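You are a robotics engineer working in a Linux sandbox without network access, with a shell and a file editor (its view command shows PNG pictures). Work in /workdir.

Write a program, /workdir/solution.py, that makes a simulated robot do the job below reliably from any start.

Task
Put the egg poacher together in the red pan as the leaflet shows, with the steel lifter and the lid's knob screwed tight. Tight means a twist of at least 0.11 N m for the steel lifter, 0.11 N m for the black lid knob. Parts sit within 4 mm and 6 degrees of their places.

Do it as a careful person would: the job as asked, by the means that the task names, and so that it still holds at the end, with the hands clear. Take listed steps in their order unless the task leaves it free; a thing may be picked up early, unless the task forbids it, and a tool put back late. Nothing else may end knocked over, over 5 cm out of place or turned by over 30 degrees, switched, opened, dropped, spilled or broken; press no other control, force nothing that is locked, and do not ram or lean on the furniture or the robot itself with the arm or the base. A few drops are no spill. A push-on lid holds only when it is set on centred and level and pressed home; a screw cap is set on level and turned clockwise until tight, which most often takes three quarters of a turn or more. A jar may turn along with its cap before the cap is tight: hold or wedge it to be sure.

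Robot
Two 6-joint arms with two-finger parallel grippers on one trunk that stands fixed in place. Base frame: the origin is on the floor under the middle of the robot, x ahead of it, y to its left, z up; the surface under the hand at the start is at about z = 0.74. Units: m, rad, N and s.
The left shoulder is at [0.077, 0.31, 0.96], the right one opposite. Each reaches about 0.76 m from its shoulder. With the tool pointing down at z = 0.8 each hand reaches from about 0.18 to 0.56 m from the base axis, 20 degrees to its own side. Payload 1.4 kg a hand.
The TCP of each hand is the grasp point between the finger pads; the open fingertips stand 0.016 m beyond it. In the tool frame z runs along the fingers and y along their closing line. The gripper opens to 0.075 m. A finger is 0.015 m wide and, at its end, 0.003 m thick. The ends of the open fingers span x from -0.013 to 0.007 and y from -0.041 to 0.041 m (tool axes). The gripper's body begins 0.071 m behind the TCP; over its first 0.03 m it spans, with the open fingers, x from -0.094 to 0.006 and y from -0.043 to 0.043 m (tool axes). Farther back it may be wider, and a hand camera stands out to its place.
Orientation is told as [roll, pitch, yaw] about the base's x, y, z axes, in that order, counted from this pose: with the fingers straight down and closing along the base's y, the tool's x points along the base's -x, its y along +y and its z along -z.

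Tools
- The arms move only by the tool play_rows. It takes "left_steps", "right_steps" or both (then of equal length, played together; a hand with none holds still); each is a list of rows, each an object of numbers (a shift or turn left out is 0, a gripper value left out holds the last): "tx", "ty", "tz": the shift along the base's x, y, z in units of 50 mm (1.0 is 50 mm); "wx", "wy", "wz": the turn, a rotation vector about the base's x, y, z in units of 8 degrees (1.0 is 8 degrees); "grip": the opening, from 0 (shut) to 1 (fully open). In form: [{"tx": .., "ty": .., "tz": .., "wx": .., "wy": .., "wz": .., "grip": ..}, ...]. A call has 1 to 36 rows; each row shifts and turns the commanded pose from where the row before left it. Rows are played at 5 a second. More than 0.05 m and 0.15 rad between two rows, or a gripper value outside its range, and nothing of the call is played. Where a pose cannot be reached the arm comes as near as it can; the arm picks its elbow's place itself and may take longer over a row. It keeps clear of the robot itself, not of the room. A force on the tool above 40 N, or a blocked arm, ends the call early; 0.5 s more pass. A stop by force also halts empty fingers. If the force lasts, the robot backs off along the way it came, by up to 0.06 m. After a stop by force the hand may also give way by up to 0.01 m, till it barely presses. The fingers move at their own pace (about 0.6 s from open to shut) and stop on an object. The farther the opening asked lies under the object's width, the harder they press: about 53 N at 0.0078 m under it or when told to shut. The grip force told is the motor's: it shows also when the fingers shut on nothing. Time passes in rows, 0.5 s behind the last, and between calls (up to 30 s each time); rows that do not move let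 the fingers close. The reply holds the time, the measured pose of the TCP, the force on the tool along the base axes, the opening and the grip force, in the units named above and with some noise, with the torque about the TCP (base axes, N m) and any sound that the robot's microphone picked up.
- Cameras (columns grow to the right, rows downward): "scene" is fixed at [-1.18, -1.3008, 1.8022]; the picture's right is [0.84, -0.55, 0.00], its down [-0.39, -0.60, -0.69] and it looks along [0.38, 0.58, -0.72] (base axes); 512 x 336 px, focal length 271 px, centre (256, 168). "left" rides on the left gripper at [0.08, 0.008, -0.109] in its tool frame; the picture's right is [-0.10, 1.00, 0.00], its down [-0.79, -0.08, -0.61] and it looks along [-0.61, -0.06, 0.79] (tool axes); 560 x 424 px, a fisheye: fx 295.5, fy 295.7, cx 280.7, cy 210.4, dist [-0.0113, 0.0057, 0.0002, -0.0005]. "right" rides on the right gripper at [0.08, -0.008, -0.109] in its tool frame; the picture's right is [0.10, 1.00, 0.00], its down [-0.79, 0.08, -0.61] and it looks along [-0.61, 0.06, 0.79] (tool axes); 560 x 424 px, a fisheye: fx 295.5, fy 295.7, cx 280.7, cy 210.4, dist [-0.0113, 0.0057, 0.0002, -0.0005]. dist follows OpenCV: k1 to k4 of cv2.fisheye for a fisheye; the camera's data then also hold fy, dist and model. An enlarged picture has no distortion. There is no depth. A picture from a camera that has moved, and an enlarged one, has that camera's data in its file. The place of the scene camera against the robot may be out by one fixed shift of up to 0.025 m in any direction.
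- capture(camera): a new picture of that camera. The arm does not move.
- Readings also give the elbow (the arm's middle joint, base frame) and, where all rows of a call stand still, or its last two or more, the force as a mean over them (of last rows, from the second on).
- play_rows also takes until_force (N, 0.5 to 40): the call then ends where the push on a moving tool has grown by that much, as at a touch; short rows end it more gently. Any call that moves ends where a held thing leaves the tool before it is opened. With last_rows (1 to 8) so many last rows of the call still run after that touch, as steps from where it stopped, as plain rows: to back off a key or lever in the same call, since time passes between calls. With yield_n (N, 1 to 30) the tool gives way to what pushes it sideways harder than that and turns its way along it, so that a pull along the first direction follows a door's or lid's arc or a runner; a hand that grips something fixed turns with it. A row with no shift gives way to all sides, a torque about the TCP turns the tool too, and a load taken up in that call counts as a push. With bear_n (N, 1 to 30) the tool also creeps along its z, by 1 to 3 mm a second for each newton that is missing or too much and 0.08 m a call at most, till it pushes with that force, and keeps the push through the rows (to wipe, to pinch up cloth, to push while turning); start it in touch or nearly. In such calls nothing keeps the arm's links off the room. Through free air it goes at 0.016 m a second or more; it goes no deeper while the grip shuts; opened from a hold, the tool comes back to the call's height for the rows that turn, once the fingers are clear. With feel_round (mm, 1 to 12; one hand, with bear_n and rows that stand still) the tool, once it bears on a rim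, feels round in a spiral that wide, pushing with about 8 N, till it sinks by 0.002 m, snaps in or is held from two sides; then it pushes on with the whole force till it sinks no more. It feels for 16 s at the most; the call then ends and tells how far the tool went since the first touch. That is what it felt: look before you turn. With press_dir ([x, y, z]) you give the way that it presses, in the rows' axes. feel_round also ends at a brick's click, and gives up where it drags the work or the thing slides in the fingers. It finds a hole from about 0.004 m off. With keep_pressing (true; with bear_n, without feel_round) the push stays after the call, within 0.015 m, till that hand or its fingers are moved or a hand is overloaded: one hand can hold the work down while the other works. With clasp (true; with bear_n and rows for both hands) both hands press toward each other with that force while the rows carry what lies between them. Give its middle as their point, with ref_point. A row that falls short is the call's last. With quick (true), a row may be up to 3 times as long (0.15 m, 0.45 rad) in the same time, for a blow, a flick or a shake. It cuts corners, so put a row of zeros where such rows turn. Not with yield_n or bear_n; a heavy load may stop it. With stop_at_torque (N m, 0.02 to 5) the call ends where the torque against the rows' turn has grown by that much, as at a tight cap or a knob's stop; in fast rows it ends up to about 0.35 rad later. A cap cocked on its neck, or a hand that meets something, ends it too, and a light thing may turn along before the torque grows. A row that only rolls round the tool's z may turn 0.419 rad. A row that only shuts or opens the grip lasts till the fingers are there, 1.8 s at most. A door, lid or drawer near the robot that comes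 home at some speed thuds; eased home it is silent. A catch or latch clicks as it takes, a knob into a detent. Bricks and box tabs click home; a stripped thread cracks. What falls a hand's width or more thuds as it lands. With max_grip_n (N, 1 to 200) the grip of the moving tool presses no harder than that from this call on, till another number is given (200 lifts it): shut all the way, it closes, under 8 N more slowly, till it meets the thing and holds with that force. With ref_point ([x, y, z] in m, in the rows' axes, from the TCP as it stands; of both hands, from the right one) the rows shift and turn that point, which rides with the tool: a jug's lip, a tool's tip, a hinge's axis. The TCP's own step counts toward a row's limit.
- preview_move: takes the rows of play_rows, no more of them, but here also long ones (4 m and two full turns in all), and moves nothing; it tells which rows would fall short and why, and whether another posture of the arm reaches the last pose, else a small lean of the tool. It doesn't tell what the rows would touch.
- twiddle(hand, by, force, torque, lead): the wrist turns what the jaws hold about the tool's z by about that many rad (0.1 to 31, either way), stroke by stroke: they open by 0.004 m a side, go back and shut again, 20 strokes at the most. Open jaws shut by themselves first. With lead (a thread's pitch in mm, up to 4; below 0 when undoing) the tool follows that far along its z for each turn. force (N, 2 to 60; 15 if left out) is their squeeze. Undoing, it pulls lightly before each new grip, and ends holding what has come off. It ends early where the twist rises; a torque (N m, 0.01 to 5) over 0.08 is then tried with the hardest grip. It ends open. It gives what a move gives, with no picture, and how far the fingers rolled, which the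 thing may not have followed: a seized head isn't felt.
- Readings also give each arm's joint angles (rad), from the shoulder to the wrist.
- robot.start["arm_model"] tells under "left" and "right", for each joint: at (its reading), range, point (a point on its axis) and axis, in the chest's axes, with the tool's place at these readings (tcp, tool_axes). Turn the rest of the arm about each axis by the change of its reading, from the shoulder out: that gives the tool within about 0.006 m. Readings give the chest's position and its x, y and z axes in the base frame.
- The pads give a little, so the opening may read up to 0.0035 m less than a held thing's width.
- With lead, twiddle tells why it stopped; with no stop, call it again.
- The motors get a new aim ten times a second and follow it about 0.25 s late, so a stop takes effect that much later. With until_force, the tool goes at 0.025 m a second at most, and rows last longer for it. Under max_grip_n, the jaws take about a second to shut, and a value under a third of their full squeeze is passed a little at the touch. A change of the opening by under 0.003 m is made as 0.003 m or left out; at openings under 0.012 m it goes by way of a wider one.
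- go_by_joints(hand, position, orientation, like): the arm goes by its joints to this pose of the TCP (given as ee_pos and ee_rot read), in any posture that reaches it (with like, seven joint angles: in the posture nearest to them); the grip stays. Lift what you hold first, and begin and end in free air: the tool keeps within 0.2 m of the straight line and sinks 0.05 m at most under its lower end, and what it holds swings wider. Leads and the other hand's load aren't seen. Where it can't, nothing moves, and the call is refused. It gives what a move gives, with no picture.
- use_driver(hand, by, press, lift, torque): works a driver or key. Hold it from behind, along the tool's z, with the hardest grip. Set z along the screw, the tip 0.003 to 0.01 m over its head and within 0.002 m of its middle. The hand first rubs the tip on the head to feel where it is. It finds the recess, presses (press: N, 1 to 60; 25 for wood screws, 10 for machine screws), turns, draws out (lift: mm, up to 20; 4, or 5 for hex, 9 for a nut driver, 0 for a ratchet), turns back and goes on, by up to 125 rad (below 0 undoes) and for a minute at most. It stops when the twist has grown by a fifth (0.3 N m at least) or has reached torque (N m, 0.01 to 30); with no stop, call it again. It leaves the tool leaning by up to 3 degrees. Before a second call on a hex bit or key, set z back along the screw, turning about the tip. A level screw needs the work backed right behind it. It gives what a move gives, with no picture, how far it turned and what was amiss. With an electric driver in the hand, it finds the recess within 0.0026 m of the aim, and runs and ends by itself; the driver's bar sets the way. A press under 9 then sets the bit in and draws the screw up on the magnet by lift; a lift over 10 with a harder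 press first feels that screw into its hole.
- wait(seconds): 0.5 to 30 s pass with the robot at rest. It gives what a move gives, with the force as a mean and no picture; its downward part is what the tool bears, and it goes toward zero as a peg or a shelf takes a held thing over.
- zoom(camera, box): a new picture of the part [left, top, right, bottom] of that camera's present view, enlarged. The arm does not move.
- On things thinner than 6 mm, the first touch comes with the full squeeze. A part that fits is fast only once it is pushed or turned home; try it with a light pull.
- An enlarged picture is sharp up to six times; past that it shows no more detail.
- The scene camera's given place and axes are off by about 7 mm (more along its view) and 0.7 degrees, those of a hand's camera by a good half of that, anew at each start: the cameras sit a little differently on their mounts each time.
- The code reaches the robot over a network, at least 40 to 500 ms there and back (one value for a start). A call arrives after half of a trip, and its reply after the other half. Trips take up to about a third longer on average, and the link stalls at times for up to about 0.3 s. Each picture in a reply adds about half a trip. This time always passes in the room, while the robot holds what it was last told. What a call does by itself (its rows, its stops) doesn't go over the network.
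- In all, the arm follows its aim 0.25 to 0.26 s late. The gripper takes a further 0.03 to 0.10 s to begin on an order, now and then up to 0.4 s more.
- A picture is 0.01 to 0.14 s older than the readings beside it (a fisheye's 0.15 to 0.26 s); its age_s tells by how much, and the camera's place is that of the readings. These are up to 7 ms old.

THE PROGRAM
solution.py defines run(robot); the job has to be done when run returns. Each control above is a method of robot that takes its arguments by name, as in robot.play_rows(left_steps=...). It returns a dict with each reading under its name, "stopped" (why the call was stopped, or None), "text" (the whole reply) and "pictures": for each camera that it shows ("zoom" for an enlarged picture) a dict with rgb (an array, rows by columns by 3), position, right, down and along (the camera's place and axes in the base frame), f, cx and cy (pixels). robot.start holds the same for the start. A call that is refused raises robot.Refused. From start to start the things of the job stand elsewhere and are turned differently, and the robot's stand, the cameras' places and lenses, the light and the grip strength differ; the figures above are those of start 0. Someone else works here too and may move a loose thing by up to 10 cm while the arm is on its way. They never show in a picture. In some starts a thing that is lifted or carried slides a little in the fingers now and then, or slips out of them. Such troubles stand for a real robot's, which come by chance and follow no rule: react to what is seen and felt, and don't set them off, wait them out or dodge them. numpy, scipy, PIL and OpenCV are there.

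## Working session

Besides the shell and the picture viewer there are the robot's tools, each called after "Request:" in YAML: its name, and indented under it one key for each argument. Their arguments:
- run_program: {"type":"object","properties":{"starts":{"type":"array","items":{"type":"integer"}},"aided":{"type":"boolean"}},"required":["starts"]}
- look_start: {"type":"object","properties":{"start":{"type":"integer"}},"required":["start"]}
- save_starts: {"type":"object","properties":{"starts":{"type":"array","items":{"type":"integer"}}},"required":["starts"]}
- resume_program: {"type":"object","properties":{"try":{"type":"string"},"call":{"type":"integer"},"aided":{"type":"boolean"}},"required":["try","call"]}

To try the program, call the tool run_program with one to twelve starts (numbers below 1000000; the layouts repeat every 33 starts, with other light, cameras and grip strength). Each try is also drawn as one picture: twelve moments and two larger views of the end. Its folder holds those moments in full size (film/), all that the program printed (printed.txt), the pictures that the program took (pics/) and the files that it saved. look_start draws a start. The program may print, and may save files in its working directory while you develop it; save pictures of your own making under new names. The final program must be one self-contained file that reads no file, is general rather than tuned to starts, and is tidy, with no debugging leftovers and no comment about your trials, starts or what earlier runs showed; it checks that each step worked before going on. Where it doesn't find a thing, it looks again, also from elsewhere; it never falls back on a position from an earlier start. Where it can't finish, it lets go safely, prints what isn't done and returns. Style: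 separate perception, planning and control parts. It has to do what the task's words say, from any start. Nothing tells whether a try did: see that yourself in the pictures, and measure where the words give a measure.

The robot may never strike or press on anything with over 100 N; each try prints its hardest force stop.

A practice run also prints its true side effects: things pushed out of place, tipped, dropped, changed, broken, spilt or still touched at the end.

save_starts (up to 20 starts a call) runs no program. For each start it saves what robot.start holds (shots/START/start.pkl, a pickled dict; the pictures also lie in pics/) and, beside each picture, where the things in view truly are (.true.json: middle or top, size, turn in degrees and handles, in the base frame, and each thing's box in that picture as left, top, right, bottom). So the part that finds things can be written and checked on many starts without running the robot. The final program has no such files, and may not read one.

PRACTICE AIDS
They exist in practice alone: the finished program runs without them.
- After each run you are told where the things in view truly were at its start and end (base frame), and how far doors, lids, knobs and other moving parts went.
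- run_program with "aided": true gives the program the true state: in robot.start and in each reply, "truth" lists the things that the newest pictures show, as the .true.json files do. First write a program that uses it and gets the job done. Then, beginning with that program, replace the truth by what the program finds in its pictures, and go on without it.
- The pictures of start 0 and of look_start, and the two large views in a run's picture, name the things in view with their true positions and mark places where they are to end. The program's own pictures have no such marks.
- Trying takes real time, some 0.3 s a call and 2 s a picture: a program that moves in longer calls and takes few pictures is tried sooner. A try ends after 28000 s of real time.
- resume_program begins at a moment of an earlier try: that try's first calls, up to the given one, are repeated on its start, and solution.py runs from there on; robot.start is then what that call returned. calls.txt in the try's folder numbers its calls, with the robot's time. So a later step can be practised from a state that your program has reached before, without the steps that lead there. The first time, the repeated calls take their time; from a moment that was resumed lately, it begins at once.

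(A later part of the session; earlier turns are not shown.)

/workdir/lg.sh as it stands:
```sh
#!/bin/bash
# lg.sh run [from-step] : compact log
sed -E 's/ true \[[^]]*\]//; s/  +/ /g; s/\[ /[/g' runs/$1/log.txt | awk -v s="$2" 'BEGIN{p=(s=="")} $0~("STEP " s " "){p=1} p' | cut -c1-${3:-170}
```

```bash
cd /workdir && ./lg.sh 044_start149 | head -70; cat runs/044_start149/printed.txt | tail -20; ls runs/044_start149 runs/044_start149/film
```

```text
[0 0s] STEP 0 find the parts m0 cpu 1 mem 114
 search pan s1.00 [0.568, 0.124, 0.775] y2 t0 0 cpu 16
 search leaflet s1.08 [0.823, 0.143, 0.876] y3 t0 0 cpu 18
 search board s0.90 [0.528, 0.436, 0.744] y1 t0 0 cpu 20
 search board s0.89 [0.54, -0.147, 0.745] y0 t0 0 cpu 22
 search cup plate s1.02 [0.576, 0.485, 0.766] y0 t0 0 cpu 27
 search glass lid s0.98 [0.473, -0.237, 0.773] y-0 t0 0 cpu 30
 search cup s0.97 [0.553, -0.047, 0.774] y94 t1 0 cpu 35
 search cup s1.01 [0.549, 0.306, 0.773] y-136 t0 0 cpu 39
 search cup s0.94 [0.376, -0.036, 0.769] y13 t25 0 cpu 43
 search cup s0.88 [0.363, 0.399, 0.768] y-1 t22 0 cpu 46
 search lid knob s0.98 [0.461, -0.027, 0.768] y-0 t1 0 cpu 52
 search steel lifter s0.67 [0.427, 0.513, 0.749] y-123 t65 9 cpu 75
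 look_at steel lifter left [0.427, 0.513, 0.828] q [0.56 0.87 1.19 1.12 0.04 -0.25]
 #22 fit steel lifter s0.64 moved [-0.1 -0.1 0.4 0. -0. 0.1] y174.5 t91.1 
 #23 refind steel lifter s0.65 [0.421, 0.521, 0.761] y174 t91 
[45 111s] STEP 1 put the cup plate into the pan m0 cpu 78 mem 422
[45 111s] PICK cup plate [0.576, 0.485, 0.766] y0 t0 cost 1.2
 #26 fit cup plate s0.87 moved [-0. 0. 0. -0. -0. -0.] y0.3 t0.6 
 #27 refind cup plate s0.87 [0.577, 0.484, 0.768] y0 t1 
 #28 fit cup plate s0.85 moved [-0. 0.1 -0.4 -0. -0.1 0. ] y0.4 t0.7 
 approached [-0.1 -0.3 -0.3 -0.2 0. 0.1] F [0.7 -0.1 0.2]
 #29 held cup plate s0.81 moved [0.2 -0. 0.4 0. 0.4 -0.1] y0.5 t0.2 
 picked left grip0 pitch 25 w 0.0044 F [0. 0. -1.3] q [0.37 0.97 1.09 0.7 0.19 0.31]
 placing goal [0.568, 0.124, 0.781] tilt 0 q [-0.35 0.95 1.18 0.64 -0.11 -0.38]
 #31 held cup plate s0.82 moved [-0.3 -0.1 -0.7 -0. -0. 0. ] y1.6 t0.1 
 #32 fit pan s0.75 moved [-0.9 -0.8 0.3 -0.1 0.6 0. ] y2.2 t0.6 
 approached [-0.1 0.3 0.6 -0.3 -0.1 0.1] F [0.5 -0.4 0.2]
 #33 held cup plate s0.81 moved [0.3 -0.1 0.4 -0.1 -0.5 -0.2] y2.1 t0.7 
 #34 fit pan s0.76 moved [0.5 -0.4 1.1 -0.7 0.3 -0. ] y2.2 t0.8 
 approached [0.3 0.1 0.6 -0.2 -0.5 0.1] F [-0.2 -0.8 1.4]
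 down -1.2 [0.7 -0.5 -1. -0.1 -0.1 -0. ] F [-1.3 0.3 2.1]
 #35 fit pan s0.78 moved [0.1 1.3 -0.2 -0.3 0.4 -0. ] y2.2 t0.5 
 #36 fit cup plate s0.80 moved [0.4 -0.1 -0.4 0.1 -0.4 -1.9] y0.3 t0.4 
 MISFIT cup plate [0.3 -1.4 -0.3 0.1 -0.4 -1.9]
[106 191s] STEP 2 set the steel lifter on its stud m0 cpu 81 mem 422
[106 191s] PICK steel lifter [0.421, 0.521, 0.761] y174 t91 cost 24.5
 #39 fit steel lifter s0.67 moved [0. 0.2 -0.2 -0. 0. -0. ] y171.2 t92.0 
 #40 refind steel lifter s0.66 [0.418, 0.523, 0.763] y171 t92 
 #41 fit steel lifter s0.70 moved [1.3 -1.5 -0.4 -0. 0. -0.3] y171.1 t91.9 
 approached [-0.4 -0.2 -1. 0. -0. -0.1] F [-0.4 0.2 -0.6]
 #42 held steel lifter s0.75 moved [0.6 0.3 -0.5 -0.2 0. -0.1] y174.4 t91.1 
 picked left grip0 pitch -40 w 0.022 F [-0.1 -0.5 -0.6] q [0.29 0.68 1.83 0.51 -0.85 -1.37]
 placing stop [0.464, 0.35, 0.75] tilt 0 q [-0.24 0.68 2.2 -0.03 -0.59 1.8 ]
 watch cup 0.82
 watch cup 0.82
 #44 held steel lifter s0.69 moved [-1.2 0.6 -1.6 0.2 1.3 -0. ] y51.2 t2.0 
[143 251s] STOPPED stopped in row 2 (left hand): the held thing left the tool; the commanded pose is now the measured one
Mishap: stopped in row 2 (left hand): the held thing left the tool; the commanded pose is now the measured one.
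[143 251s] STEP 3 set the steel lifter on its stud m1 cpu 88 mem 422
 TEXT ['heard: thud']
 TEXT ['heard: thud']
 search steel lifter s0.48 [0.62, 0.031, 0.745] y84 t91 9 cpu 129
 refit pan 5 0.7
 refit glass lid 5 0.75
 refit cup 5 0.65
 refit cup 5 0.7
 refit cup 5 0.66
 refit cup 5 0.5
 refit lid knob 5 0.73
 search cup s0.68 [0.363, 0.399, 0.769] y6 t23 3 cpu 157
 look_at cup left [0.349, 0.4, 0.834] q [0.33 0.59 1.71 1.06 0.04 0.04]
 #68 fit cup s0.84 moved [0. -0. 0. 0.1 -0.1 -0.4] y-2.0 t22.1 
 #69 refind cup s0.82 [0.363, 0.399, 0.768] y-2 t22 
 look_at steel lifter right [0.522, -0.068, 0.938] q [0.42 0.69 1.12 0.89 -0.19 -0.24]
 #70 refind steel lifter s0.21 [0.62, 0.031, 0.745] y84 t91 
 look_at steel lifter left [0.505, 0.467, 0.824] q [0.52 0.89 1.21 1.07 0.21 -1.6 ]
 #71 refind steel lifter s0.31 [0.511, 0.456, 0.748] y-72 t79 
 look_at steel lifter left [0.506, 0.517, 0.845] q [0.46 0.81 1.23 0.8 0.1 0.17]
 #72 refind steel lifter s0.32 [0.511, 0.523, 0.763] y-145 t84 
runs/044_start149:
calls.txt
film
film.png
log.pkl
log.txt
pics
printed.txt
solution.py

runs/044_start149/film:
00_0s.png
01_54s.png
02_139s.png
03_191s.png
04_312s.png
05_554s.png
06_861s.png
07_1143s.png
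08_1411s.png
09_1650s.png
10_2042s.png
11_2442s.png
```

```bash
cd /workdir && cat e/full.py; cat dev.py
```

```text
CALLS=[0]; LAST={}; JOB=[None]
class Proxy:
    def __init__(s,r): s._r=r
    def __getattr__(s,k):
        a=getattr(s._r,k)
        if k not in ('play_rows','capture','zoom','wait'): return a
        def f(**kw):
            CALLS[0]+=1; r=a(**kw)
            if 'time' in r: LAST['t']=r['time']
            if r.get('truth') and k!='play_rows': LAST['truth']=truth(r); LAST.setdefault('all',{}).update({k:v for k,v in truth(r).items() if k!='poaching cup' or len(v)==4})
            if r.get('stopped') and 'torque grew' not in r['stopped']: print(T(),'STOPPED',r['stopped'][:200])
            x=[l for l in r.get('text','').split('\n') if re.search('sound|heard|thud|click|crack|out of reach',l)]
            if x: print('   TEXT',str(x)[:250])
            return r
        return f
import re
NAMES={'pan':'red poacher pan','cup':'poaching cup','lid knob':'black lid knob'}
def true_of(thing,pose):
    c=thing.shape.centre(pose); xs=LAST.get('truth',{}).get(NAMES.get(thing.shape.name,thing.shape.name),[])
    if not xs: return ''
    x=min(xs,key=lambda x:length(c-x['centre']))
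    return 'true %s y%.0f t%.0f err %s'%(x['centre'],x['yaw'],x['tilt'],((c-x['centre'])/MM).round(1))
def brief(t): return 'None' if t.pose is None else '%s y%.0f t%.0f'%(t.centre.round(3).tolist(),yaw_of(t.pose)/DEG,tilt(t.pose)/DEG)
def keep(view,tag,items=(),**k):
    p=dict(view.picture); p['rgb']=cv2.imencode('.jpg',p['rgb'],[1,97,cv2.IMWRITE_JPEG_SAMPLING_FACTOR,cv2.IMWRITE_JPEG_SAMPLING_FACTOR_444])[1]
    LOG.append(dict(tag=tag,pic=p,side=view.side,opening=view.opening,pose=view.pose,items=list(items),**k)); return len(LOG)-1
def snap(W): return [t.pose for t in W.things]
def wrapm(cls,name,after=None,before=None):
    f=getattr(cls,name)
    def g(s,*a,**k):
        if before: before(s,*a,**k)
        r=f(s,*a,**k)
        if after: after(s,r,*a,**k)
        return r
    setattr(cls,name,g)
def T(): return '[%d %.0fs]'%(CALLS[0],LAST.get('t',0))
def _measure(W,r,thing,view,spread):
    n=keep(view,'fit '+thing.shape.name,[(thing.shape.name,r[0])],world=snap(W),thing=W.things.index(thing),spread=spread,truth=LAST.get('truth'))
    print('    #%d'%n,'held' if spread is HELD else 'fit',thing.shape.name,'s%.2f'%r[1],'LOOSE %.2f'%LAST['s']*int(r[1]>LAST['s']+0.08),'moved',(difference(r[0],thing.pose)/U6).round(1),'y%.1f t%.1f'%(yaw_of(r[0])/DEG,tilt(r[0])/DEG),true_of(thing,r[0]))
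wrapm(World,'measure',_measure)
def _fit(W,r,thing,views,spread,pose=None):
    LAST['s']=r[1]
    if len(views)!=1: print('    refit',thing.shape.name,len(views),round(r[1],2))
    elif views[0].lens is not None: print('    watch',thing.shape.name,round(r[1],2))
wrapm(World,'fit',_fit)
def _refind(W,r,thing,close):
    n=keep(close,'refind',[(thing.shape.name,thing.pose)],world=snap(W),thing=W.things.index(thing),truth=LAST.get('truth'))
    print('    #%d refind'%n,thing.shape.name,'s%.2f'%r,brief(thing),true_of(thing,thing.pose))
wrapm(World,'refind',_refind)
wrapm(World,'doubted',lambda W,r,v,*b:keep(v,'wide',[(t.shape.name,t.pose) for t in W.known() if t.shape is not LEAFLET],world=snap(W)))
wrapm(World,'search',lambda W,r,t,*a:print('  search',t.shape.name,'s%.2f'%r,brief(t),len(t.candidates),'cpu %.0f'%time.process_time()))
def _views(W,views,*a):
    n=len(LOG)
    for v in views: keep(v,'survey' if not any(e['tag']=='mapped' for e in LOG) else 'resurvey',group=n)
    LOG.append(dict(tag='cal',models={s:(m.given_mount,m.errors) for s,m in JOB[0].models.items()})); LOG.append(dict(tag='mapped',world=snap(W),state=state(JOB[0]),truth=dict(LAST.get('all',{})))); save()
wrapm(World,'map_all',before=_views); wrapm(World,'update',before=_views)
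def ginfo(shape,grip,g): return 'grip%d pitch %.0f'%(GRIPS[shape].index(grip),np.arctan2(-g[2,0],-g[2,2])/DEG)
wrapm(Planner,'placing',lambda P,r,side,grip,held,*a:print('  placing','goal' if r[0] in P.goals else 'stop','fall'*(r[0].fall>0),place_of(r[0].pose).round(3).tolist(),'tilt %.0f'%(tilt(r[0].pose)/DEG),'q',P.rater.models[side].joints(r[1])))
wrapm(Job,'pick_up',lambda J,r,P:print('  picked',J.load.hand.side,ginfo(P.shape,J.load.grip,inverse(J.load.held)),'w',J.load.hand.opening,'F',J.load.hand.reading('ft_force'),'q',J.load.hand.q),lambda J,P:print(T(),'PICK',P.shape.name,brief(P.thing),'cost %.1f'%P.grasp()[0]))
wrapm(Job,'look_at',lambda J,r,t,*a:print('  look_at',t.shape.name,r.side,place_of(r.pose).round(3).tolist(),'q',r.q))
wrapm(Hand,'drag',lambda h,r,p:print('  DRAGGED',(difference(h.pose,p)/U6).round(1),'F',h.force))
wrapm(Job,'let_go',before=lambda J:print('  LET GO'))
wrapm(Hand,'approach',lambda h,r,poses,**k:print('    approached',(difference(h.pose,poses[-1])/U6).round(1),'F',h.force.round(1)))
wrapm(Hand,'touch_down',lambda h,r,p:print('    down %.1f'%(r/MM),(difference(h.pose,p)/U6).round(1),'F',h.force.round(1)))
wrapm(Job,'misfit',lambda J,r,h,t,p:print('  MISFIT',t.shape.name,(r/U6).round(1)))
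def _follow(h,r,path,*a,**k):
    if 'stop_at_torque' in k: print('    stroke',r,'yaw %.0f -> %.0f'%(yaw_of(h.model.tool(path[0]))/DEG,yaw_of(h.pose)/DEG),'F',h.reading('ft_force'),'Mz',h.reading('moment')[2],'w',h.opening)
wrapm(Hand,'follow',_follow)
def state(J):
    W=J.world; i=W.things.index
    return dict(models={s:(m.given_mount,m.errors) for s,m in J.models.items()},poses=snap(W),former=[t.former for t in W.things],asm={i(t):p for t,p in W.assembly.items()},maps=[np.packbits(m) for m in (W.table,W.cloth,W.rack)],active=J.active and J.active.side,lens={s:{k:v for k,v in h.lens.picture.items() if k!='rgb'} for s,h in J.hands.items()},
        flags=(J.calibrated,J.squared,J.cups_checked,[i(t) for t in J.tight],J.mishaps),load=J.load and (J.load.hand.side,i(J.load.thing),GRIPS[J.load.thing.shape].index(J.load.grip),J.load.held))
STEP=[0]
class Until(BaseException): pass
_take=Job.take_step
def take_step(J):
    if STEP[0]>=globals().get('UNTIL',99) or not J.mishaps and J.to_do()[0][0] in globals().get('STOP_AT',()): raise Until()
    if J.calibrated: LOG.append(dict(tag='state',state=dict(state(J),step=STEP[0],call=CALLS[0])))
    print(T(),'STEP',STEP[0],J.to_do()[0][0],'m%d'%J.mishaps,'cpu %.0f'%time.process_time(),'mem %d'%(resource.getrusage(0).ru_maxrss/1024)); save(); STEP[0]+=1
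    try: _take(J)
    except Mishap: raise
    except Exception: print('EXC',traceback.format_exc()); raise
Job.take_step=take_step
import resource
_Job=Job
def Job(robot):
    if 'STATE' in globals():
        S=STATE; STEP[0]=S['step']; CALLS[0]=S['call']
        for s in SIDES: robot.start.setdefault('pictures',{})[s]=dict(S['lens'][s],rgb=np.zeros((424,560,3),np.uint8))
    J=JOB[0]=_Job(robot); W=J.world
    if 'STATE' in globals():
        for s,h in J.hands.items(): h.model=ArmModel(s,*S['models'][s])
        for t,p,f in zip(W.things,S['poses'],S.get('former',[None]*12)): t.pose=p; t.former=f
        W.assembly={W.things[k]:p for k,p in S['asm'].items()}; J.active=J.hands.get(S['active'])
        W.table,W.cloth,W.rack=(np.unpackbits(m)[:W.table.size].reshape(W.table.shape)>0 for m in S['maps'])
        J.calibrated,J.squared,J.cups_checked,tight,J.mishaps=S.get('flags') or (True,S['step']>3,False,[11]*(S['step']>2),0); J.tight={W.things[k] for k in tight}
        if S.get('load'): s,k,g,held=S['load']; J.load=Load(J.hands[s],GRIPS[W.things[k].shape][g],W.things[k],held)
        LOG.append(dict(tag='cal',models=S['models'])); LOG.append(dict(tag='mapped',world=snap(W)))
    return J
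_run=run
def run(robot):
    try: _run(Proxy(robot))
    except Until: pass
    except Exception: print('EXC',traceback.format_exc())
    print(T(),'END cpu %.0f'%time.process_time(),'mem %d'%(resource.getrusage(0).ru_maxrss/1024)); save()


# ---- dev
import pickle,builtins,time,base64,zlib,traceback
np.set_printoptions(precision=2,suppress=True,linewidth=170)
_f=open("log.txt","w")
def print(*a): builtins.print(*a,file=_f,flush=True)
LOG=[]
def save(): pickle.dump(LOG,open('log.pkl','wb'))
D=np.radians
U6=np.repeat([MM,DEG],3)
def truth(reply):
    t=reply.get('truth',[]); t=t['things'] if isinstance(t,dict) else t
    o={}
    for x in t: o.setdefault(x['name'],[]).append(x)
    return o
def show(h,tag='',pose=None):
    print(tag,'t',h.reply['time'],place_of(h.pose).round(4).tolist(),'' if pose is None else difference(h.pose,pose)/U6,'F',h.reading('ft_force'),'M',h.reading('moment'),h.opening,h.reading('grip_force'),h.reply['stopped'])
def unpack(s): return pickle.loads(zlib.decompress(base64.b64decode(s)))
```

```bash
cd /workdir && sed -n 130,165p runs/044_start149/calls.txt | cut -c1-200; cat runs/044_start149/printed.txt | head -20
```

```text
130 235.2 s play_rows
131 236.3 s play_rows
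132 237.4 s play_rows
133 238.5 s play_rows
134 240.0 s play_rows
135 241.2 s play_rows
136 242.3 s play_rows
137 243.4 s play_rows
138 244.5 s play_rows
139 245.6 s play_rows
140 247.1 s play_rows
141 248.3 s play_rows
142 249.4 s play_rows
143 250.6 s play_rows
144 251.8 s play_rows
145 252.9 s play_rows
146 255.6 s play_rows
147 260.8 s play_rows
148 263.1 s play_rows
149 263.3 s capture
150 266.2 s play_rows
151 266.4 s capture
152 270.1 s play_rows
153 270.4 s capture
154 274.1 s play_rows
155 274.3 s capture
156 278.4 s play_rows
157 278.6 s capture
158 282.5 s play_rows
159 282.7 s capture
160 285.2 s play_rows
161 285.4 s capture
162 288.5 s play_rows
163 288.7 s capture
164 292.8 s play_rows
165 293.0 s capture
```

```bash
cd /workdir && ./lg.sh 044_start153 | grep -n -B14 -A14 "fingers missed" | cut -c1-150; echo ------; ./lg.sh 044_start154 | grep -n -B14 -A25 "no way to take" | cut -c1-150
```

```text
25- approached [-0. 0.2 -0.6 -0. -0. 0.1] F [0.6 -1. 0.6]
26- #31 held cup plate s0.75 moved [0. 0.1 0.5 -0.1 0.1 0.2] y-0.5 t0.1 
27- #32 fit pan s0.73 moved [2. 1.3 1.3 -0.3 0.2 -0. ] y-0.8 t0.4 
28- approached [0.3 0.1 0.5 -0.2 -0.2 -0. ] F [-0.6 0. 1.3]
29- down -2.1 [-0.5 0.5 -1.7 0. -0. -0.1] F [-1.7 1.4 1. ]
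30- #33 fit pan s0.72 moved [-0.3 -0.1 -0.4 0.1 0.1 0. ] y-0.8 t0.2 
31- #34 fit cup plate s0.79 moved [-0.6 0.8 -0.8 0.2 0.2 -0.3] y-1.1 t0.3 
32- MISFIT cup plate [-0.3 0.9 -0.4 0.2 0.2 -0.3]
33-[101 200s] STEP 2 set the steel lifter on its stud m0 cpu 80 mem 376
34-[101 200s] PICK steel lifter [0.408, 0.26, 0.762] y61 t92 cost 21.2
35- #37 fit steel lifter s0.68 LOOSE 0.47 moved [-3.4 2.2 -0.7 -0.5 0.3 0.5] y64.0 t91.3 
36- #38 refind steel lifter s0.49 [0.411, 0.262, 0.763] y64 t91 
37- #39 fit steel lifter s0.72 LOOSE 0.46 moved [-0.8 -0. 0.7 -0. 0. -0.1] y64.3 t91.3 
38- approached [0.3 -0.4 -0.7 0.2 0.4 -0.2] F [-0.4 -0.5 -0.6]
39:Mishap: the fingers missed the steel lifter.
40-[129 247s] STEP 3 set the steel lifter on its stud m1 cpu 85 mem 386
41- refit pan 5 0.71
42- refit glass lid 5 0.66
43- refit cup 5 0.67
44- refit cup 5 0.66
45- refit cup 5 0.71
46- refit cup 5 0.7
47- refit lid knob 5 0.77
48- refit steel lifter 5 0.02
49- search steel lifter s0.72 [0.485, 0.303, 0.761] y6 t93 9 cpu 127
50- look_at steel lifter left [0.498, 0.304, 0.847] q [-0. 0.72 1.35 0.82 -0.02 -0.12]
51- #63 fit steel lifter s0.63 moved [0.1 0. -0.1 -0. 0. -0. ] y7.7 t91.1 
52- #64 refind steel lifter s0.62 [0.485, 0.302, 0.763] y8 t91 
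53-[177 375s] PICK steel lifter [0.485, 0.302, 0.763] y8 t91 cost 23.6
------
251- picked right grip0 pitch -5 w 0.0154 F [-0.7 0.4 -0.3] q [0.58 0.17 2.28 0.7 0.09 -1.17]
252- placing goal [0.377, 0.062, 0.756] tilt 0 q [0.79 0.96 1.13 1.03 -0.09 1.67]
253- watch lid knob 0.8
254- #180 held cup s0.77 moved [-0.7 0.3 -0.4 0.1 0.3 -0. ] y132.3 t0.6 
255- #181 fit cup plate s0.70 moved [0.9 6.6 -0.6 0.8 -0.1 0.2] y-2.8 t0.8 
256- approached [0.3 0.5 1.5 0. 0. -0.3] F [-0.2 -0.4 -0.8]
257- #182 held cup s0.77 moved [-0.2 -0. -0.1 -0.1 -0. 0.1] y132.1 t0.0 
258- #183 fit cup plate s0.66 moved [0.5 -1.1 -1.1 0.1 0.1 -0.3] y-3.0 t0.1 
259- approached [-0.1 0.2 -0.6 0.1 0.1 -0. ] F [-0.8 0.5 0.5]
260- down -0.5 [-0.6 -0. 0.1 -0.1 0.1 0.1] F [0. -0.4 0.2]
261- #184 fit cup plate s0.68 moved [-0. 2. 2.2 -0.6 1.5 -2.1] y-5.2 t1.7 
262- #185 fit cup s0.75 moved [0.2 0.5 0.3 0. -0.1 0.6] y132.6 t0.1 
263- MISFIT cup [-1.2 -2.7 -2. 0. -0.1 2.7]
264-[888 1448s] PICK cup [0.379, 0.068, 0.778] y133 t0 cost inf
265:Mishap: there is no way to take the cup.
266-[888 1448s] STEP 10 put a cup in m1 cpu 251 mem 458
267- refit pan 5 0.75
268- refit glass lid 5 0.72
269- refit cup 5 0.69
270- refit lid knob 5 0.74
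271- look_at cup left [0.371, 0.046, 0.865] q [-0.76 0.68 1.37 1.09 -0. 0.82]
272- #209 fit cup plate s0.69 moved [-0.5 -3.9 1. -0.1 0.1 -0.1] y-3.4 t0.1 
273- #210 fit cup s0.81 moved [0.1 -2. 1.7 0.3 -1.2 1.7] y133.3 t1.3 
274- MISFIT cup [-0.8 0.4 -0.2 -0.4 1.2 1.7]
275-[937 1542s] STEP 11 check the cups m0 cpu 258 mem 458
276- look_at pan left [0.325, 0.071, 0.98] q [-0.71 0.16 1.64 1. -0.07 -0.17]
277- #212 fit pan s0.84 moved [2.5 4.2 -0.3 0.3 0.1 -2. ] y-3.1 t0.3 
278- #213 fit cup plate s0.85 moved [-2.2 -0.4 0.6 0.2 0.4 2.2] y-3.1 t0.4 
279- #214 fit cup s0.82 moved [1.4 0.5 -1.1 0.2 0.1 1.9] y43.8 t0.2 
280- #215 fit cup s0.78 moved [0.6 -0.6 -1.2 0.2 0.3 0.8] y-47.3 t0.4 
281- #216 fit cup s0.83 moved [0.5 -0.8 -0.9 0.2 0.3 -1.1] y-139.1 t0.3 
282- #217 fit cup s0.77 moved [0.5 0. -0.5 0.2 0.1 0.5] y132.4 t0.2 
283-[943 1548s] STEP 12 put the lid on m0 cpu 264 mem 458
284-[943 1548s] PICK glass lid [0.433, -0.31, 0.771] y0 t0 cost 0.3
285- #220 fit glass lid s0.79 moved [-0. -0. 0. 0. 0. -0.] y0.0 t0.1 
286- #221 refind glass lid s0.79 [0.434, -0.308, 0.772] y0 t0 
287- #222 fit glass lid s0.79 moved [0.9 -1.2 -0. 0. -0.1 -0. ] y0.0 t0.1 
288- approached [-0.2 -0.1 0.3 0.2 0.1 0. ] F [-0.2 -0.5 -0.1]
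289-[961 1581s] STOPPED stopped in row 9 (right hand): the held thing left the tool; the commanded pose is now the measured one
290-Mishap: stopped in row 9 (right hand): the held thing left the tool; the commanded pose is now the measured one.
```

```bash
cd /workdir && cat src/a_geometry.py src/b_parts.py src/b_shapes.py
```

```text
"""Assembles the egg poacher: plate, lifter, four cups, lid and knob, in the leaflet's order.

The file has four parts: geometry (arms and parts), perception, planning and control,
followed by the job that ties them together. Lengths are in metres and angles in radians,
unless a name or a comment says otherwise. A pose is a 4 x 4 matrix in the base frame; most
functions also take arrays of poses.
"""
import collections
import contextlib
import functools
import itertools
from dataclasses import dataclass, field

import cv2
import numpy as np
from scipy import fft, ndimage, sparse
from scipy.spatial.transform import Rotation


class Mishap(Exception):
    """A step went otherwise than planned."""


# ======================================================================================
# Geometry
# ======================================================================================

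MM = 1e-3
DEG = np.pi / 180
X, Y, Z = np.eye(3)
SIDES = ("left", "right")
TABLE_Z = 0.74


def shift(vectors):
    vectors = np.asarray(vectors, float)
    poses = np.tile(np.eye(4), vectors.shape[:-1] + (1, 1))
    poses[..., :3, 3] = vectors
    return poses


def rotate(vectors):
    """The turns given by rotation vectors."""
    poses = shift(np.zeros(np.shape(vectors)))
    matrices = Rotation.from_rotvec(np.reshape(vectors, (-1, 3))).as_matrix()
    poses[..., :3, :3] = matrices.reshape(poses.shape[:-2] + (3, 3))
    return poses


def spin(axis, angles):
    return rotate(np.multiply.outer(angles, axis))


def raised(pose, heights):
    return shift(np.multiply.outer(heights, Z)) @ pose


def levelled(pose):
    return shift(place_of(pose)) @ spin(Z, yaw_of(pose))


def place_of(pose):
    return pose[..., :3, 3]


def axis_of(pose):
    return pose[..., :3, 2]


def inverse(pose):
    return np.linalg.inv(pose)


def transform(pose, points):
    return points @ np.swapaxes(pose[..., :3, :3], -1, -2) + pose[..., None, :3, 3]


def nudged(pose, step):
    """The pose shifted by step[:3] and turned about its own origin by step[3:]."""
    centre = place_of(pose)
    return shift(centre + step[..., :3]) @ rotate(step[..., 3:]) @ shift(-centre) @ pose


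def difference(pose, reference):
    """The step that takes the reference to the pose."""
    turn = pose[..., :3, :3] @ np.swapaxes(reference[..., :3, :3], -1, -2)
    vectors = Rotation.from_matrix(turn.reshape(-1, 3, 3)).as_rotvec().reshape(turn.shape[:-1])
    return np.concatenate([place_of(pose) - place_of(reference), vectors], -1)


def length(vectors):
    return np.linalg.norm(vectors, axis=-1)


def unit(vectors):
    return vectors / (length(vectors)[..., None] + 1e-12)


def wrap(angle, period=2 * np.pi):
    return (angle + period / 2) % period - period / 2


def heading(vector):
    return np.arctan2(vector[..., 1], vector[..., 0])


def yaw_of(pose):
    return heading(pose[..., :3, 0])


def tilt(pose):
    return np.arccos(np.clip(pose[..., 2, 2], -1, 1))


def apart(a, b):
    """The level distance between two poses."""
    return length(a[..., :2, 3] - b[..., :2, 3])


def around(count):
    return np.arange(count) * 2 * np.pi / count


def circle(angles):
    return np.stack([np.cos(angles), np.sin(angles), np.zeros_like(angles)], -1)


def lattice(*axes):
    """All combinations of the values, one to a row."""
    return np.stack(np.meshgrid(*axes, indexing="ij"), -1).reshape(-1, len(axes)).astype(float)


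# ---- The arms ------------------------------------------------------------------------

TOOL_DOWN = np.diag([-1.0, 1.0, -1.0, 1.0])
ARM_BASE = {"left": np.array([0.06, 0.3, 0.96]), "right": np.array([0.06, -0.3, 0.96])}
SHOULDER, UPPER_ARM, FOREARM, WRIST = 0.02, 0.264, np.array([-0.06, 0, 0.245]), 0.074
TCP_FROM_WRIST = np.array([0.044, 0, 0.1664])
JOINT_LOW = np.array([-2.583, -1.535, 0.45, -1.535, -1.535, -2.059])
JOINT_HIGH = np.array([2.583, 2.059, 2.88, 1.535, 1.535, 2.059])
ELBOW_STRAIGHT = np.arctan2(-FOREARM[0], FOREARM[2])
STIFFNESS = np.array([80, 80, 80, 20, 10, 10])  # of the joints, in N m a radian
FULL_OPENING = 0.075
PAD = np.array([0.3, 0, 11]) * MM  # the middle of the fingers' ends, in the tool frame


def tool_pose(pad, yaw=0.0, pitch=0.0):
    """The hand with its pads at a point, leant from straight down so that it points toward the yaw."""
    return shift(pad) @ spin(Z, yaw) @ spin(-Y, pitch) @ TOOL_DOWN @ shift(-PAD)


def forward(side, q):
    offsets = (ARM_BASE[side], SHOULDER * X, UPPER_ARM * Z, FOREARM, WRIST * Z, 0 * Z)
    pose = np.eye(4)
    for k, (offset, axis) in enumerate(zip(offsets, (Z, Y, Y, Y, X, Z))):
        pose = pose @ shift(offset) @ spin(axis, q[..., k])
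    return pose @ shift(TCP_FROM_WRIST)


def joints_for(side, pose, elbow_range=(ELBOW_STRAIGHT, np.pi + ELBOW_STRAIGHT)):
    """The elbow-up joint angles of a tool pose; the tool falls short rather than leave the elbow's range."""
    wrist = place_of(pose) - pose[..., :3, :3] @ TCP_FROM_WRIST - ARM_BASE[side]
    swing = heading(wrist)
    cos, sin = np.cos(swing)[..., None], np.sin(swing)[..., None]
    ahead = cos * pose[..., 0, :3] + sin * pose[..., 1, :3]
    across = cos * pose[..., 1, :3] - sin * pose[..., 0, :3]
    lean = -np.arcsin(np.clip(across[..., 2], -1, 1))
    pitch = np.arctan2(ahead[..., 2], pose[..., 2, 2]) % (2 * np.pi)
    roll = np.arctan2(across[..., 0], across[..., 1])
    out = length(wrist[..., :2]) - SHOULDER - WRIST * np.sin(pitch)
    rise = wrist[..., 2] - WRIST * np.cos(pitch)
    forearm = length(FOREARM)
    cosine = (out ** 2 + rise ** 2 - UPPER_ARM ** 2 - forearm ** 2) / (2 * UPPER_ARM * forearm)
    bend = np.clip(np.arccos(np.clip(cosine, -1, 1)), *np.subtract(elbow_range, ELBOW_STRAIGHT))
    shoulder = np.arctan2(out, rise) - np.arctan2(forearm * np.sin(bend), UPPER_ARM + forearm * np.cos(bend))
    elbow = bend + ELBOW_STRAIGHT
    return np.stack([swing, shoulder, elbow, pitch - shoulder - elbow, lean, roll], -1)


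def give(side, q, force):
    """How far the soft joints have to be sent past q for the pads to exert a force there."""
    poses = forward(side, q[..., None, :] + np.r_[np.zeros((1, 6)), 1e-6 * np.eye(6)])
    work = place_of(poses @ shift(PAD)) @ force
    return (work[..., 1:] - work[..., :1]) / 1e-6 / STIFFNESS


def leeway(q):
    """How far the joints stand from their nearest limit; below zero, the pose is out of reach."""
    return np.minimum(q - JOINT_LOW, JOINT_HIGH - q).min(-1)


class ArmModel:
    """Relates one arm's readings to where its hand and its camera truly are.

    The errors are six joint offsets, a step of the camera on its mount, and the rise, roll
    and pitch of the arm's base.
    """

    USUAL = np.array([0, 0.7, 0, 0, 0, 0, 0, 0, 0, 0, 0, 0, 0, 0, -0.7]) * DEG
    SPREAD = np.r_[np.array([2, 0.6, 0.7, 2, 2, 2]) * DEG, [5 * MM] * 3, [0.4 * DEG] * 3,
                   1 * MM, 0.15 * DEG, 0.3 * DEG]
    SAG = np.array([0, 0, 0, 0.018, 0, 0])  # how far the wrist droops under the hand held level

    def __init__(self, side, given_mount, errors=USUAL):
        self.side, self.given_mount, self.errors = side, given_mount, errors
        self.mount = nudged(given_mount, errors[6:12])
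        base = shift(ARM_BASE[side])
        self.base = nudged(base, np.r_[0, 0, errors[12:], 0]) @ inverse(base)

    def _bias(self, q):
        return self.errors[:6] + self.SAG * np.sin(q[..., 1:4].sum(-1, keepdims=True))

    def tool(self, q):
        """The true tool pose at the read joint angles q."""
        return self.base @ forward(self.side, q + self._bias(q))

    def joints(self, pose, *elbow_range):
        """The read joint angles that put the tool at a true pose."""
        q = joints_for(self.side, inverse(self.base) @ pose, *elbow_range)
        return q - self._bias(q - self.errors[:6])

    def nearest_joints(self, pose, least_elbow):
        """Joint angles within their ranges that bring the tool near a pose."""
        q = self.joints(pose, (least_elbow, JOINT_HIGH[2] - 0.06))
        return np.clip(q, JOINT_LOW + 0.02, JOINT_HIGH - 0.02)


# ---- The hand ------------------------------------------------------------------------

# A finger's sections along the tool's z, in mm: z, its two edges in x, and its thickness.
FINGER = np.array([(16, 7.7, -7.3, 1.8), (-9, 7.7, -24, 6), (-40, 7.7, -46, 18),
                   (-55, 7.7, -92, 25), (-71, 7.7, -94, 25)])


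def hand_hulls(opening):
    """Convex bodies that cover what the hand's own camera sees of it, in the tool frame."""
    hulls = [lattice((-94, -40, 9), (-45, 0, 45), (-64, -100)) * MM,
             lattice((-72, -40, -12), (-32, 0, 32), (-90, -170)) * MM]
    for sign, k in itertools.product((1, -1), range(len(FINGER) - 1)):
        corners = [lattice((near, far), (0, thick), (z,)) for z, near, far, thick in FINGER[k:k + 2]]
        hulls.append((np.vstack(corners) * MM + [0, opening / 2, 0]) * [1, sign, 1])
    return hulls


# ---- Shapes, all given in mm ---------------------------------------------------------

SHARP, ROUND, UNSEEN = 2, 1, 0  # how a corner of a profile shows in a picture


def spaced(a, b, spacing):
    """Evenly spaced points between a and b."""
    count = max(1, round(length(b - a) / spacing))
    return a + (np.arange(count)[:, None] + 0.5) / count * (b - a)


class Lathe:
    """A solid of revolution about z; its profile of (r, z, kind) runs counterclockwise."""

    def __init__(self, profile, spacing, pose=np.eye(4)):
        self.pose, self.spacing = pose, spacing * MM
        self.corners, self.kinds = np.array(profile)[:, :2] * MM, np.array(profile)[:, 2]
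        self.normals = unit(np.diff(self.corners, axis=0))[:, ::-1] * [1, -1]
        self.levels = (self.normals * self.corners[1:]).sum(1)
        rings = [(k, a) for k, (r, _) in enumerate(self.corners) if self.kinds[k] != UNSEEN
                 for a in around(int(max(12, 2 * np.pi * r / self.spacing)))]
        self.ring, self.ring_angle = np.array([k for k, _ in rings], int), np.array([a for _, a in rings])

    def edges(self, eye):
        """The creases and the silhouette for an eye: points and the directions of the edges there."""
        outward = circle(self.ring_angle)
        rings = outward * self.corners[self.ring, :1] + Z * self.corners[self.ring, 1:]
        facing = np.c_[outward @ eye, np.full(len(outward), eye[2])] @ self.normals.T > self.levels
        faces = np.clip([self.ring - 1, self.ring], 0, len(self.levels) - 1)
        before, after = facing[np.arange(len(facing)), faces]
        shown = (before != after) | (self.kinds[self.ring] == SHARP) & before
        points, tangents = [rings[shown]], [np.cross(Z, outward[shown])]
        for k, (normal, level) in enumerate(zip(self.normals, self.levels)):
            reach = normal[0] * length(eye[:2])
            if reach > abs(level - normal[1] * eye[2]) and length(self.corners[k + 1] - self.corners[k]) > 2 * MM:
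                for side in circle(heading(eye) + np.array([-1, 1]) * np.arccos((level - normal[1] * eye[2]) / reach)):
                    a, b = self.corners[k:k + 2] @ np.array([side, Z])
                    points.append(spaced(a, b, self.spacing))
                    tangents.append(np.tile(unit(b - a), (len(points[-1]), 1)))
        return np.vstack(points), np.vstack(tangents)

    def hides(self, points, eye):
        """Whether the solid stands between each point and the eye."""
        ray, (across, up) = unit(eye - points), self.normals.T
        rest, slope = self.levels - up * points[:, 2:], up * ray[:, 2:]
        a = across ** 2 * (ray[:, :2] ** 2).sum(1, keepdims=True) - slope ** 2 + 1e-12
        b = across ** 2 * (ray[:, :2] * points[:, :2]).sum(1, keepdims=True) + rest * slope
        c = across ** 2 * (points[:, :2] ** 2).sum(1, keepdims=True) - rest ** 2
        distance = (np.multiply.outer([-1, 1], np.sqrt(np.maximum(b * b - a * c, 0))) - b) / a
        hit = points[:, None] + distance[..., None] * ray[:, None]
        hit = np.stack([length(hit[..., :2]), hit[..., 2]], -1)
        on_face = length(hit - self.corners[1:]) + length(hit - self.corners[:-1]) \
            < length(np.diff(self.corners, axis=0)) + 1e-6
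        return (on_face & (distance > 1.5 * MM)).any((0, 2))

    def surface(self, spacing):
        profile = np.vstack([np.r_[[a], spaced(a, b, spacing)] for a, b in zip(self.corners, self.corners[1:])])
        return np.vstack([r * circle(around(int(2 * np.pi * r / spacing) + 3)) + z * Z for r, z in profile])


class Block:
    """A box between two corners; its edges are left out so far from their ends."""

    def __init__(self, low, high, spacing, rounding=0.0, pose=np.eye(4)):
        self.low, self.high, self.pose = np.array(low) * MM, np.array(high) * MM, pose
        corners = lattice(*zip(self.low, self.high))
        lines = [(a, b, unit(b - a) * rounding * MM) for a, b in itertools.combinations(corners, 2)
                 if (a != b).sum() == 1 and length(b - a) > 2 * rounding * MM]
        points = [spaced(a + inset, b - inset, spacing * MM) for a, b, inset in lines]
        self.points = np.vstack(points)
        self.tangents = np.repeat([unit(b - a) for a, b, _ in lines], [len(p) for p in points], axis=0)

    def edges(self, eye):
        return self.points, self.tangents

    def hides(self, points, eye):
        ray = unit(eye - points) + 1e-9
        bounds = np.array([self.low - points, self.high - points]) / ray
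        return bounds.max(0).min(1) > np.maximum(bounds.min(0).max(1), 0) + 0.5 * MM

    def surface(self, spacing):
        axes = [np.linspace(a, b, int((b - a) / spacing) + 2) for a, b in zip(self.low, self.high)]
        return np.vstack([lattice(*[axis[[0, -1]] if i == k else axis for i, axis in enumerate(axes)])
                          for k in range(3)])


class Sheet:
    """A thin disc at a height, with round holes."""

    def __init__(self, radius, height, holes, hole_radius):
        self.radius, self.height, self.hole_radius = radius * MM, height * MM, hole_radius * MM
        self.holes, self.pose = holes, np.eye(4)

    def _covers(self, points):
        return (length(points[:, :2]) < self.radius) \
            & (length((points[:, None] - self.holes)[..., :2]).min(1) > self.hole_radius)

    def hides(self, points, eye):
        depth = self.height - points[:, 2:]
        return (depth[:, 0] > 1.5 * MM) & self._covers(points + (eye - points) * depth / (eye[2] - points[:, 2:]))

    def surface(self, spacing):
        steps = np.arange(-self.radius, self.radius, spacing)
        points = lattice(steps, steps, [self.height])
        return points[self._covers(points)]


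def rod(a, b, radius, spacing):
    a, b = np.array(a) * MM, np.array(b) * MM
    pose = shift(a) @ spin(Z, heading(b - a)) @ spin(Y, np.pi / 2)
    return Lathe([(0, 0, UNSEEN), (radius, 0, UNSEEN), (radius, length(b - a) / MM, UNSEEN)], spacing, pose)


class Shape:
    """A thing's shape as a set of solids. Its origin is the middle of its underside.

    Its marks are the solids that show how it is turned about z. It looks the same after a turn
    by its period (0 for any turn), and can lie at rest with the given tilts. Its sheets and its
    glass have no edges of their own, and glass hides nothing.
    """

    def __init__(self, name, solids, marks=(), period=0, tilts=(0,), weight=0.0, sheets=(), glass=()):
        self.name, self.solids, self.marks = name, [*solids, *marks], marks
        self.sheets, self.glass, self.weight = sheets, glass, weight
        self.period, self.tilts = period * DEG, np.array(tilts) * DEG
        rough = self.surface(6 * MM)
        self.middle = (rough.max(0) + rough.min(0)) / 2
        self.radius = length(rough - self.middle).max()
        self.large = self.radius > 0.06

    def cloud(self):
        return self.surface(1.4 * MM)

    def sparse(self):
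        return self.surface(self.radius / 12)

    def resting(self, spot, turn):
        """The pose with a given turn whose middle is over a spot and whose lowest point is as high as that."""
        centred = turn @ shift(-self.middle)
        return shift(spot - transform(centred, self.sparse)[..., 2:].min(-2) * Z) @ centred

    def centre(self, pose):
        return place_of(pose @ shift(self.middle))

    def surface(self, spacing):
        solids = (*self.solids, *self.sheets, *self.glass)
        return np.vstack([transform(solid.pose, solid.surface(spacing)) for solid in solids])

    def may_hide(self, pose, centre, radius, eye):
        """Whether the thing comes near the eye's line of sight to a ball."""
        ray, own = centre - eye, self.centre(pose) - eye
        return length(own - np.clip(own @ ray / (ray @ ray), 0, 1) * ray) < self.radius + radius

    def hides(self, pose, points, eye, own=False):
        hidden = np.zeros(len(points), bool)
        for solid in self.solids if own else (*self.solids, *self.sheets):
            local = transform(inverse(pose @ solid.pose), np.r_[points, [eye]])
            hidden |= solid.hides(local[:-1], local[-1])
        return hidden

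    def outline(self, pose, eye, marks_only=False):
        """The edges that an eye sees of the thing at a pose: points and directions."""
        points, tangents = [], []
        for solid in self.marks if marks_only else self.solids:
            whole = pose @ solid.pose
            own_points, own_tangents = solid.edges(transform(inverse(whole), eye[None])[0])
            points.append(transform(whole, own_points))
            tangents.append(own_tangents @ whole[:3, :3].T)
        points, tangents = np.vstack(points), np.vstack(tangents)
        shown = ~self.hides(pose, points, eye, own=True)
        return points[shown], tangents[shown]


def stud(foot, top):
    return Lathe([(3, foot, ROUND), (3, top - 1, ROUND), (2.2, top, ROUND), (0, top, UNSEEN)], 2.5)


def pan_handle(end):
    bars = (((97, 30), (113, 30)), ((122, 19), (122, -19)), ((97, -30), (113, -30)))
    return [rod((end * a[0], a[1], 54.7), (end * b[0], b[1], 54.7), 4.8, 4) for a, b in bars]


LEDGE, RIM, PLATE_TOP, FLANGE, LID_LIP, LID_TOP = np.array([40, 67.5, 1.6, 27, 6.5, 29]) * MM
HOLES = circle(around(4) + np.pi / 4) * 50.1 * MM
CUP_SEATS = shift(HOLES + (PLATE_TOP - FLANGE) * Z) @ spin(Z, heading(HOLES))  # on the plate, with the tabs outward

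PAN = Shape("pan", [
    Lathe([(0, 0, UNSEEN), (80.7, 1, ROUND), (82.7, 3, ROUND), (82.7, 36.6, UNSEEN), (92.3, 36.6, ROUND),
           (96, 66.5, SHARP), (95.5, 67.5, UNSEEN), (91.5, 67.5, SHARP), (89.8, 39.5, UNSEEN),
           (80.2, 39.5, SHARP), (80.2, 2.4, UNSEEN), (0, 2.4, UNSEEN)], 9)],
    marks=pan_handle(1) + pan_handle(-1), period=180)
HANDLES = np.array([(122, 0, 59), (-122, 0, 59)]) * MM
PLATE = Shape("cup plate", [
    Lathe([(82, 0, UNSEEN), (88.6, 0, ROUND), (88.6, 1.6, SHARP), (82, 1.6, UNSEEN)], 8), stud(1.6, 16)],
    marks=[Lathe([(34, 1.6, UNSEEN), (29, 1.6, SHARP), (29, 0, ROUND), (34, 0, UNSEEN)], 6, shift(hole))
           for hole in HOLES],
    period=90, weight=1.5, sheets=[Sheet(82, 1.6, HOLES, 29)])
LIFTER = Shape("steel lifter", [
    Lathe([(0, 3, UNSEEN), (3.2, 3, UNSEEN), (3.2, 0, SHARP), (8.4, 0, SHARP), (9, 0.6, ROUND), (9, 15.5, SHARP),
           (12, 19, SHARP), (12, 32, ROUND), (11.4, 33.4, ROUND), (10, 34, ROUND), (0, 34, UNSEEN)], 2)],
    tilts=(0, 90, 81, 180))
CUP_RIM = [(29, 27, SHARP), (32.5, 27, ROUND), (32.5, 29, SHARP), (26.4, 29, SHARP), (25.9, 27, UNSEEN)]
CUP = Shape("cup", [
    Lathe([(0, 0, UNSEEN), (20.1, 0, SHARP), (22.1, 2, ROUND), *CUP_RIM[:-1], (20, 2, UNSEEN), (0, 2, UNSEEN)], 4)],
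    marks=[Block((27.6, -7.8, 29), (30.5, 7.8, 45.6), 1.6, 1.6)], period=360, tilts=(0, 68, 20, 165))
TAB = np.array([29, 0, 38]) * MM
LID = Shape("glass lid", [
    Lathe([(85, 0, UNSEEN), (88, 0, ROUND), (88, 6.5, UNSEEN), (97, 6.5, ROUND), (97, 9.4, SHARP),
           (85.3, 11, SHARP), (85, 0, UNSEEN)], 8),
    Lathe([(0, 27, UNSEEN), (16.1, 27, UNSEEN), (16.1, 29, SHARP), (0, 29, UNSEEN)], 3), stud(29, 43.4)],
    weight=3.3, glass=[Lathe([(85, 11, UNSEEN), (55, 21.5, UNSEEN), (16, 27, UNSEEN)], 8)])
KNOB = Shape("lid knob", [
    Lathe([(0, 0, UNSEEN), (11.3, 0, ROUND), (11.9, 0.6, ROUND), (11.9, 21.7, UNSEEN), (19.5, 21.7, ROUND),
           (20, 22.2, ROUND), (20, 31.4, ROUND), (19.2, 33.2, ROUND), (17.4, 34, ROUND), (0, 34, UNSEEN)], 2.5)],
    tilts=(0, 90, 70, 180))
SCREWS = (LIFTER, KNOB)
BOARD = Shape("board", [Block((-150, -150, 0), (150, 150, 10), 12, 20)], period=90)
LEAFLET = Shape("leaflet", [Block((0, -210, 0), (1, 210, 300), 12, pose=spin(Y, 30 * DEG))], period=360)
```

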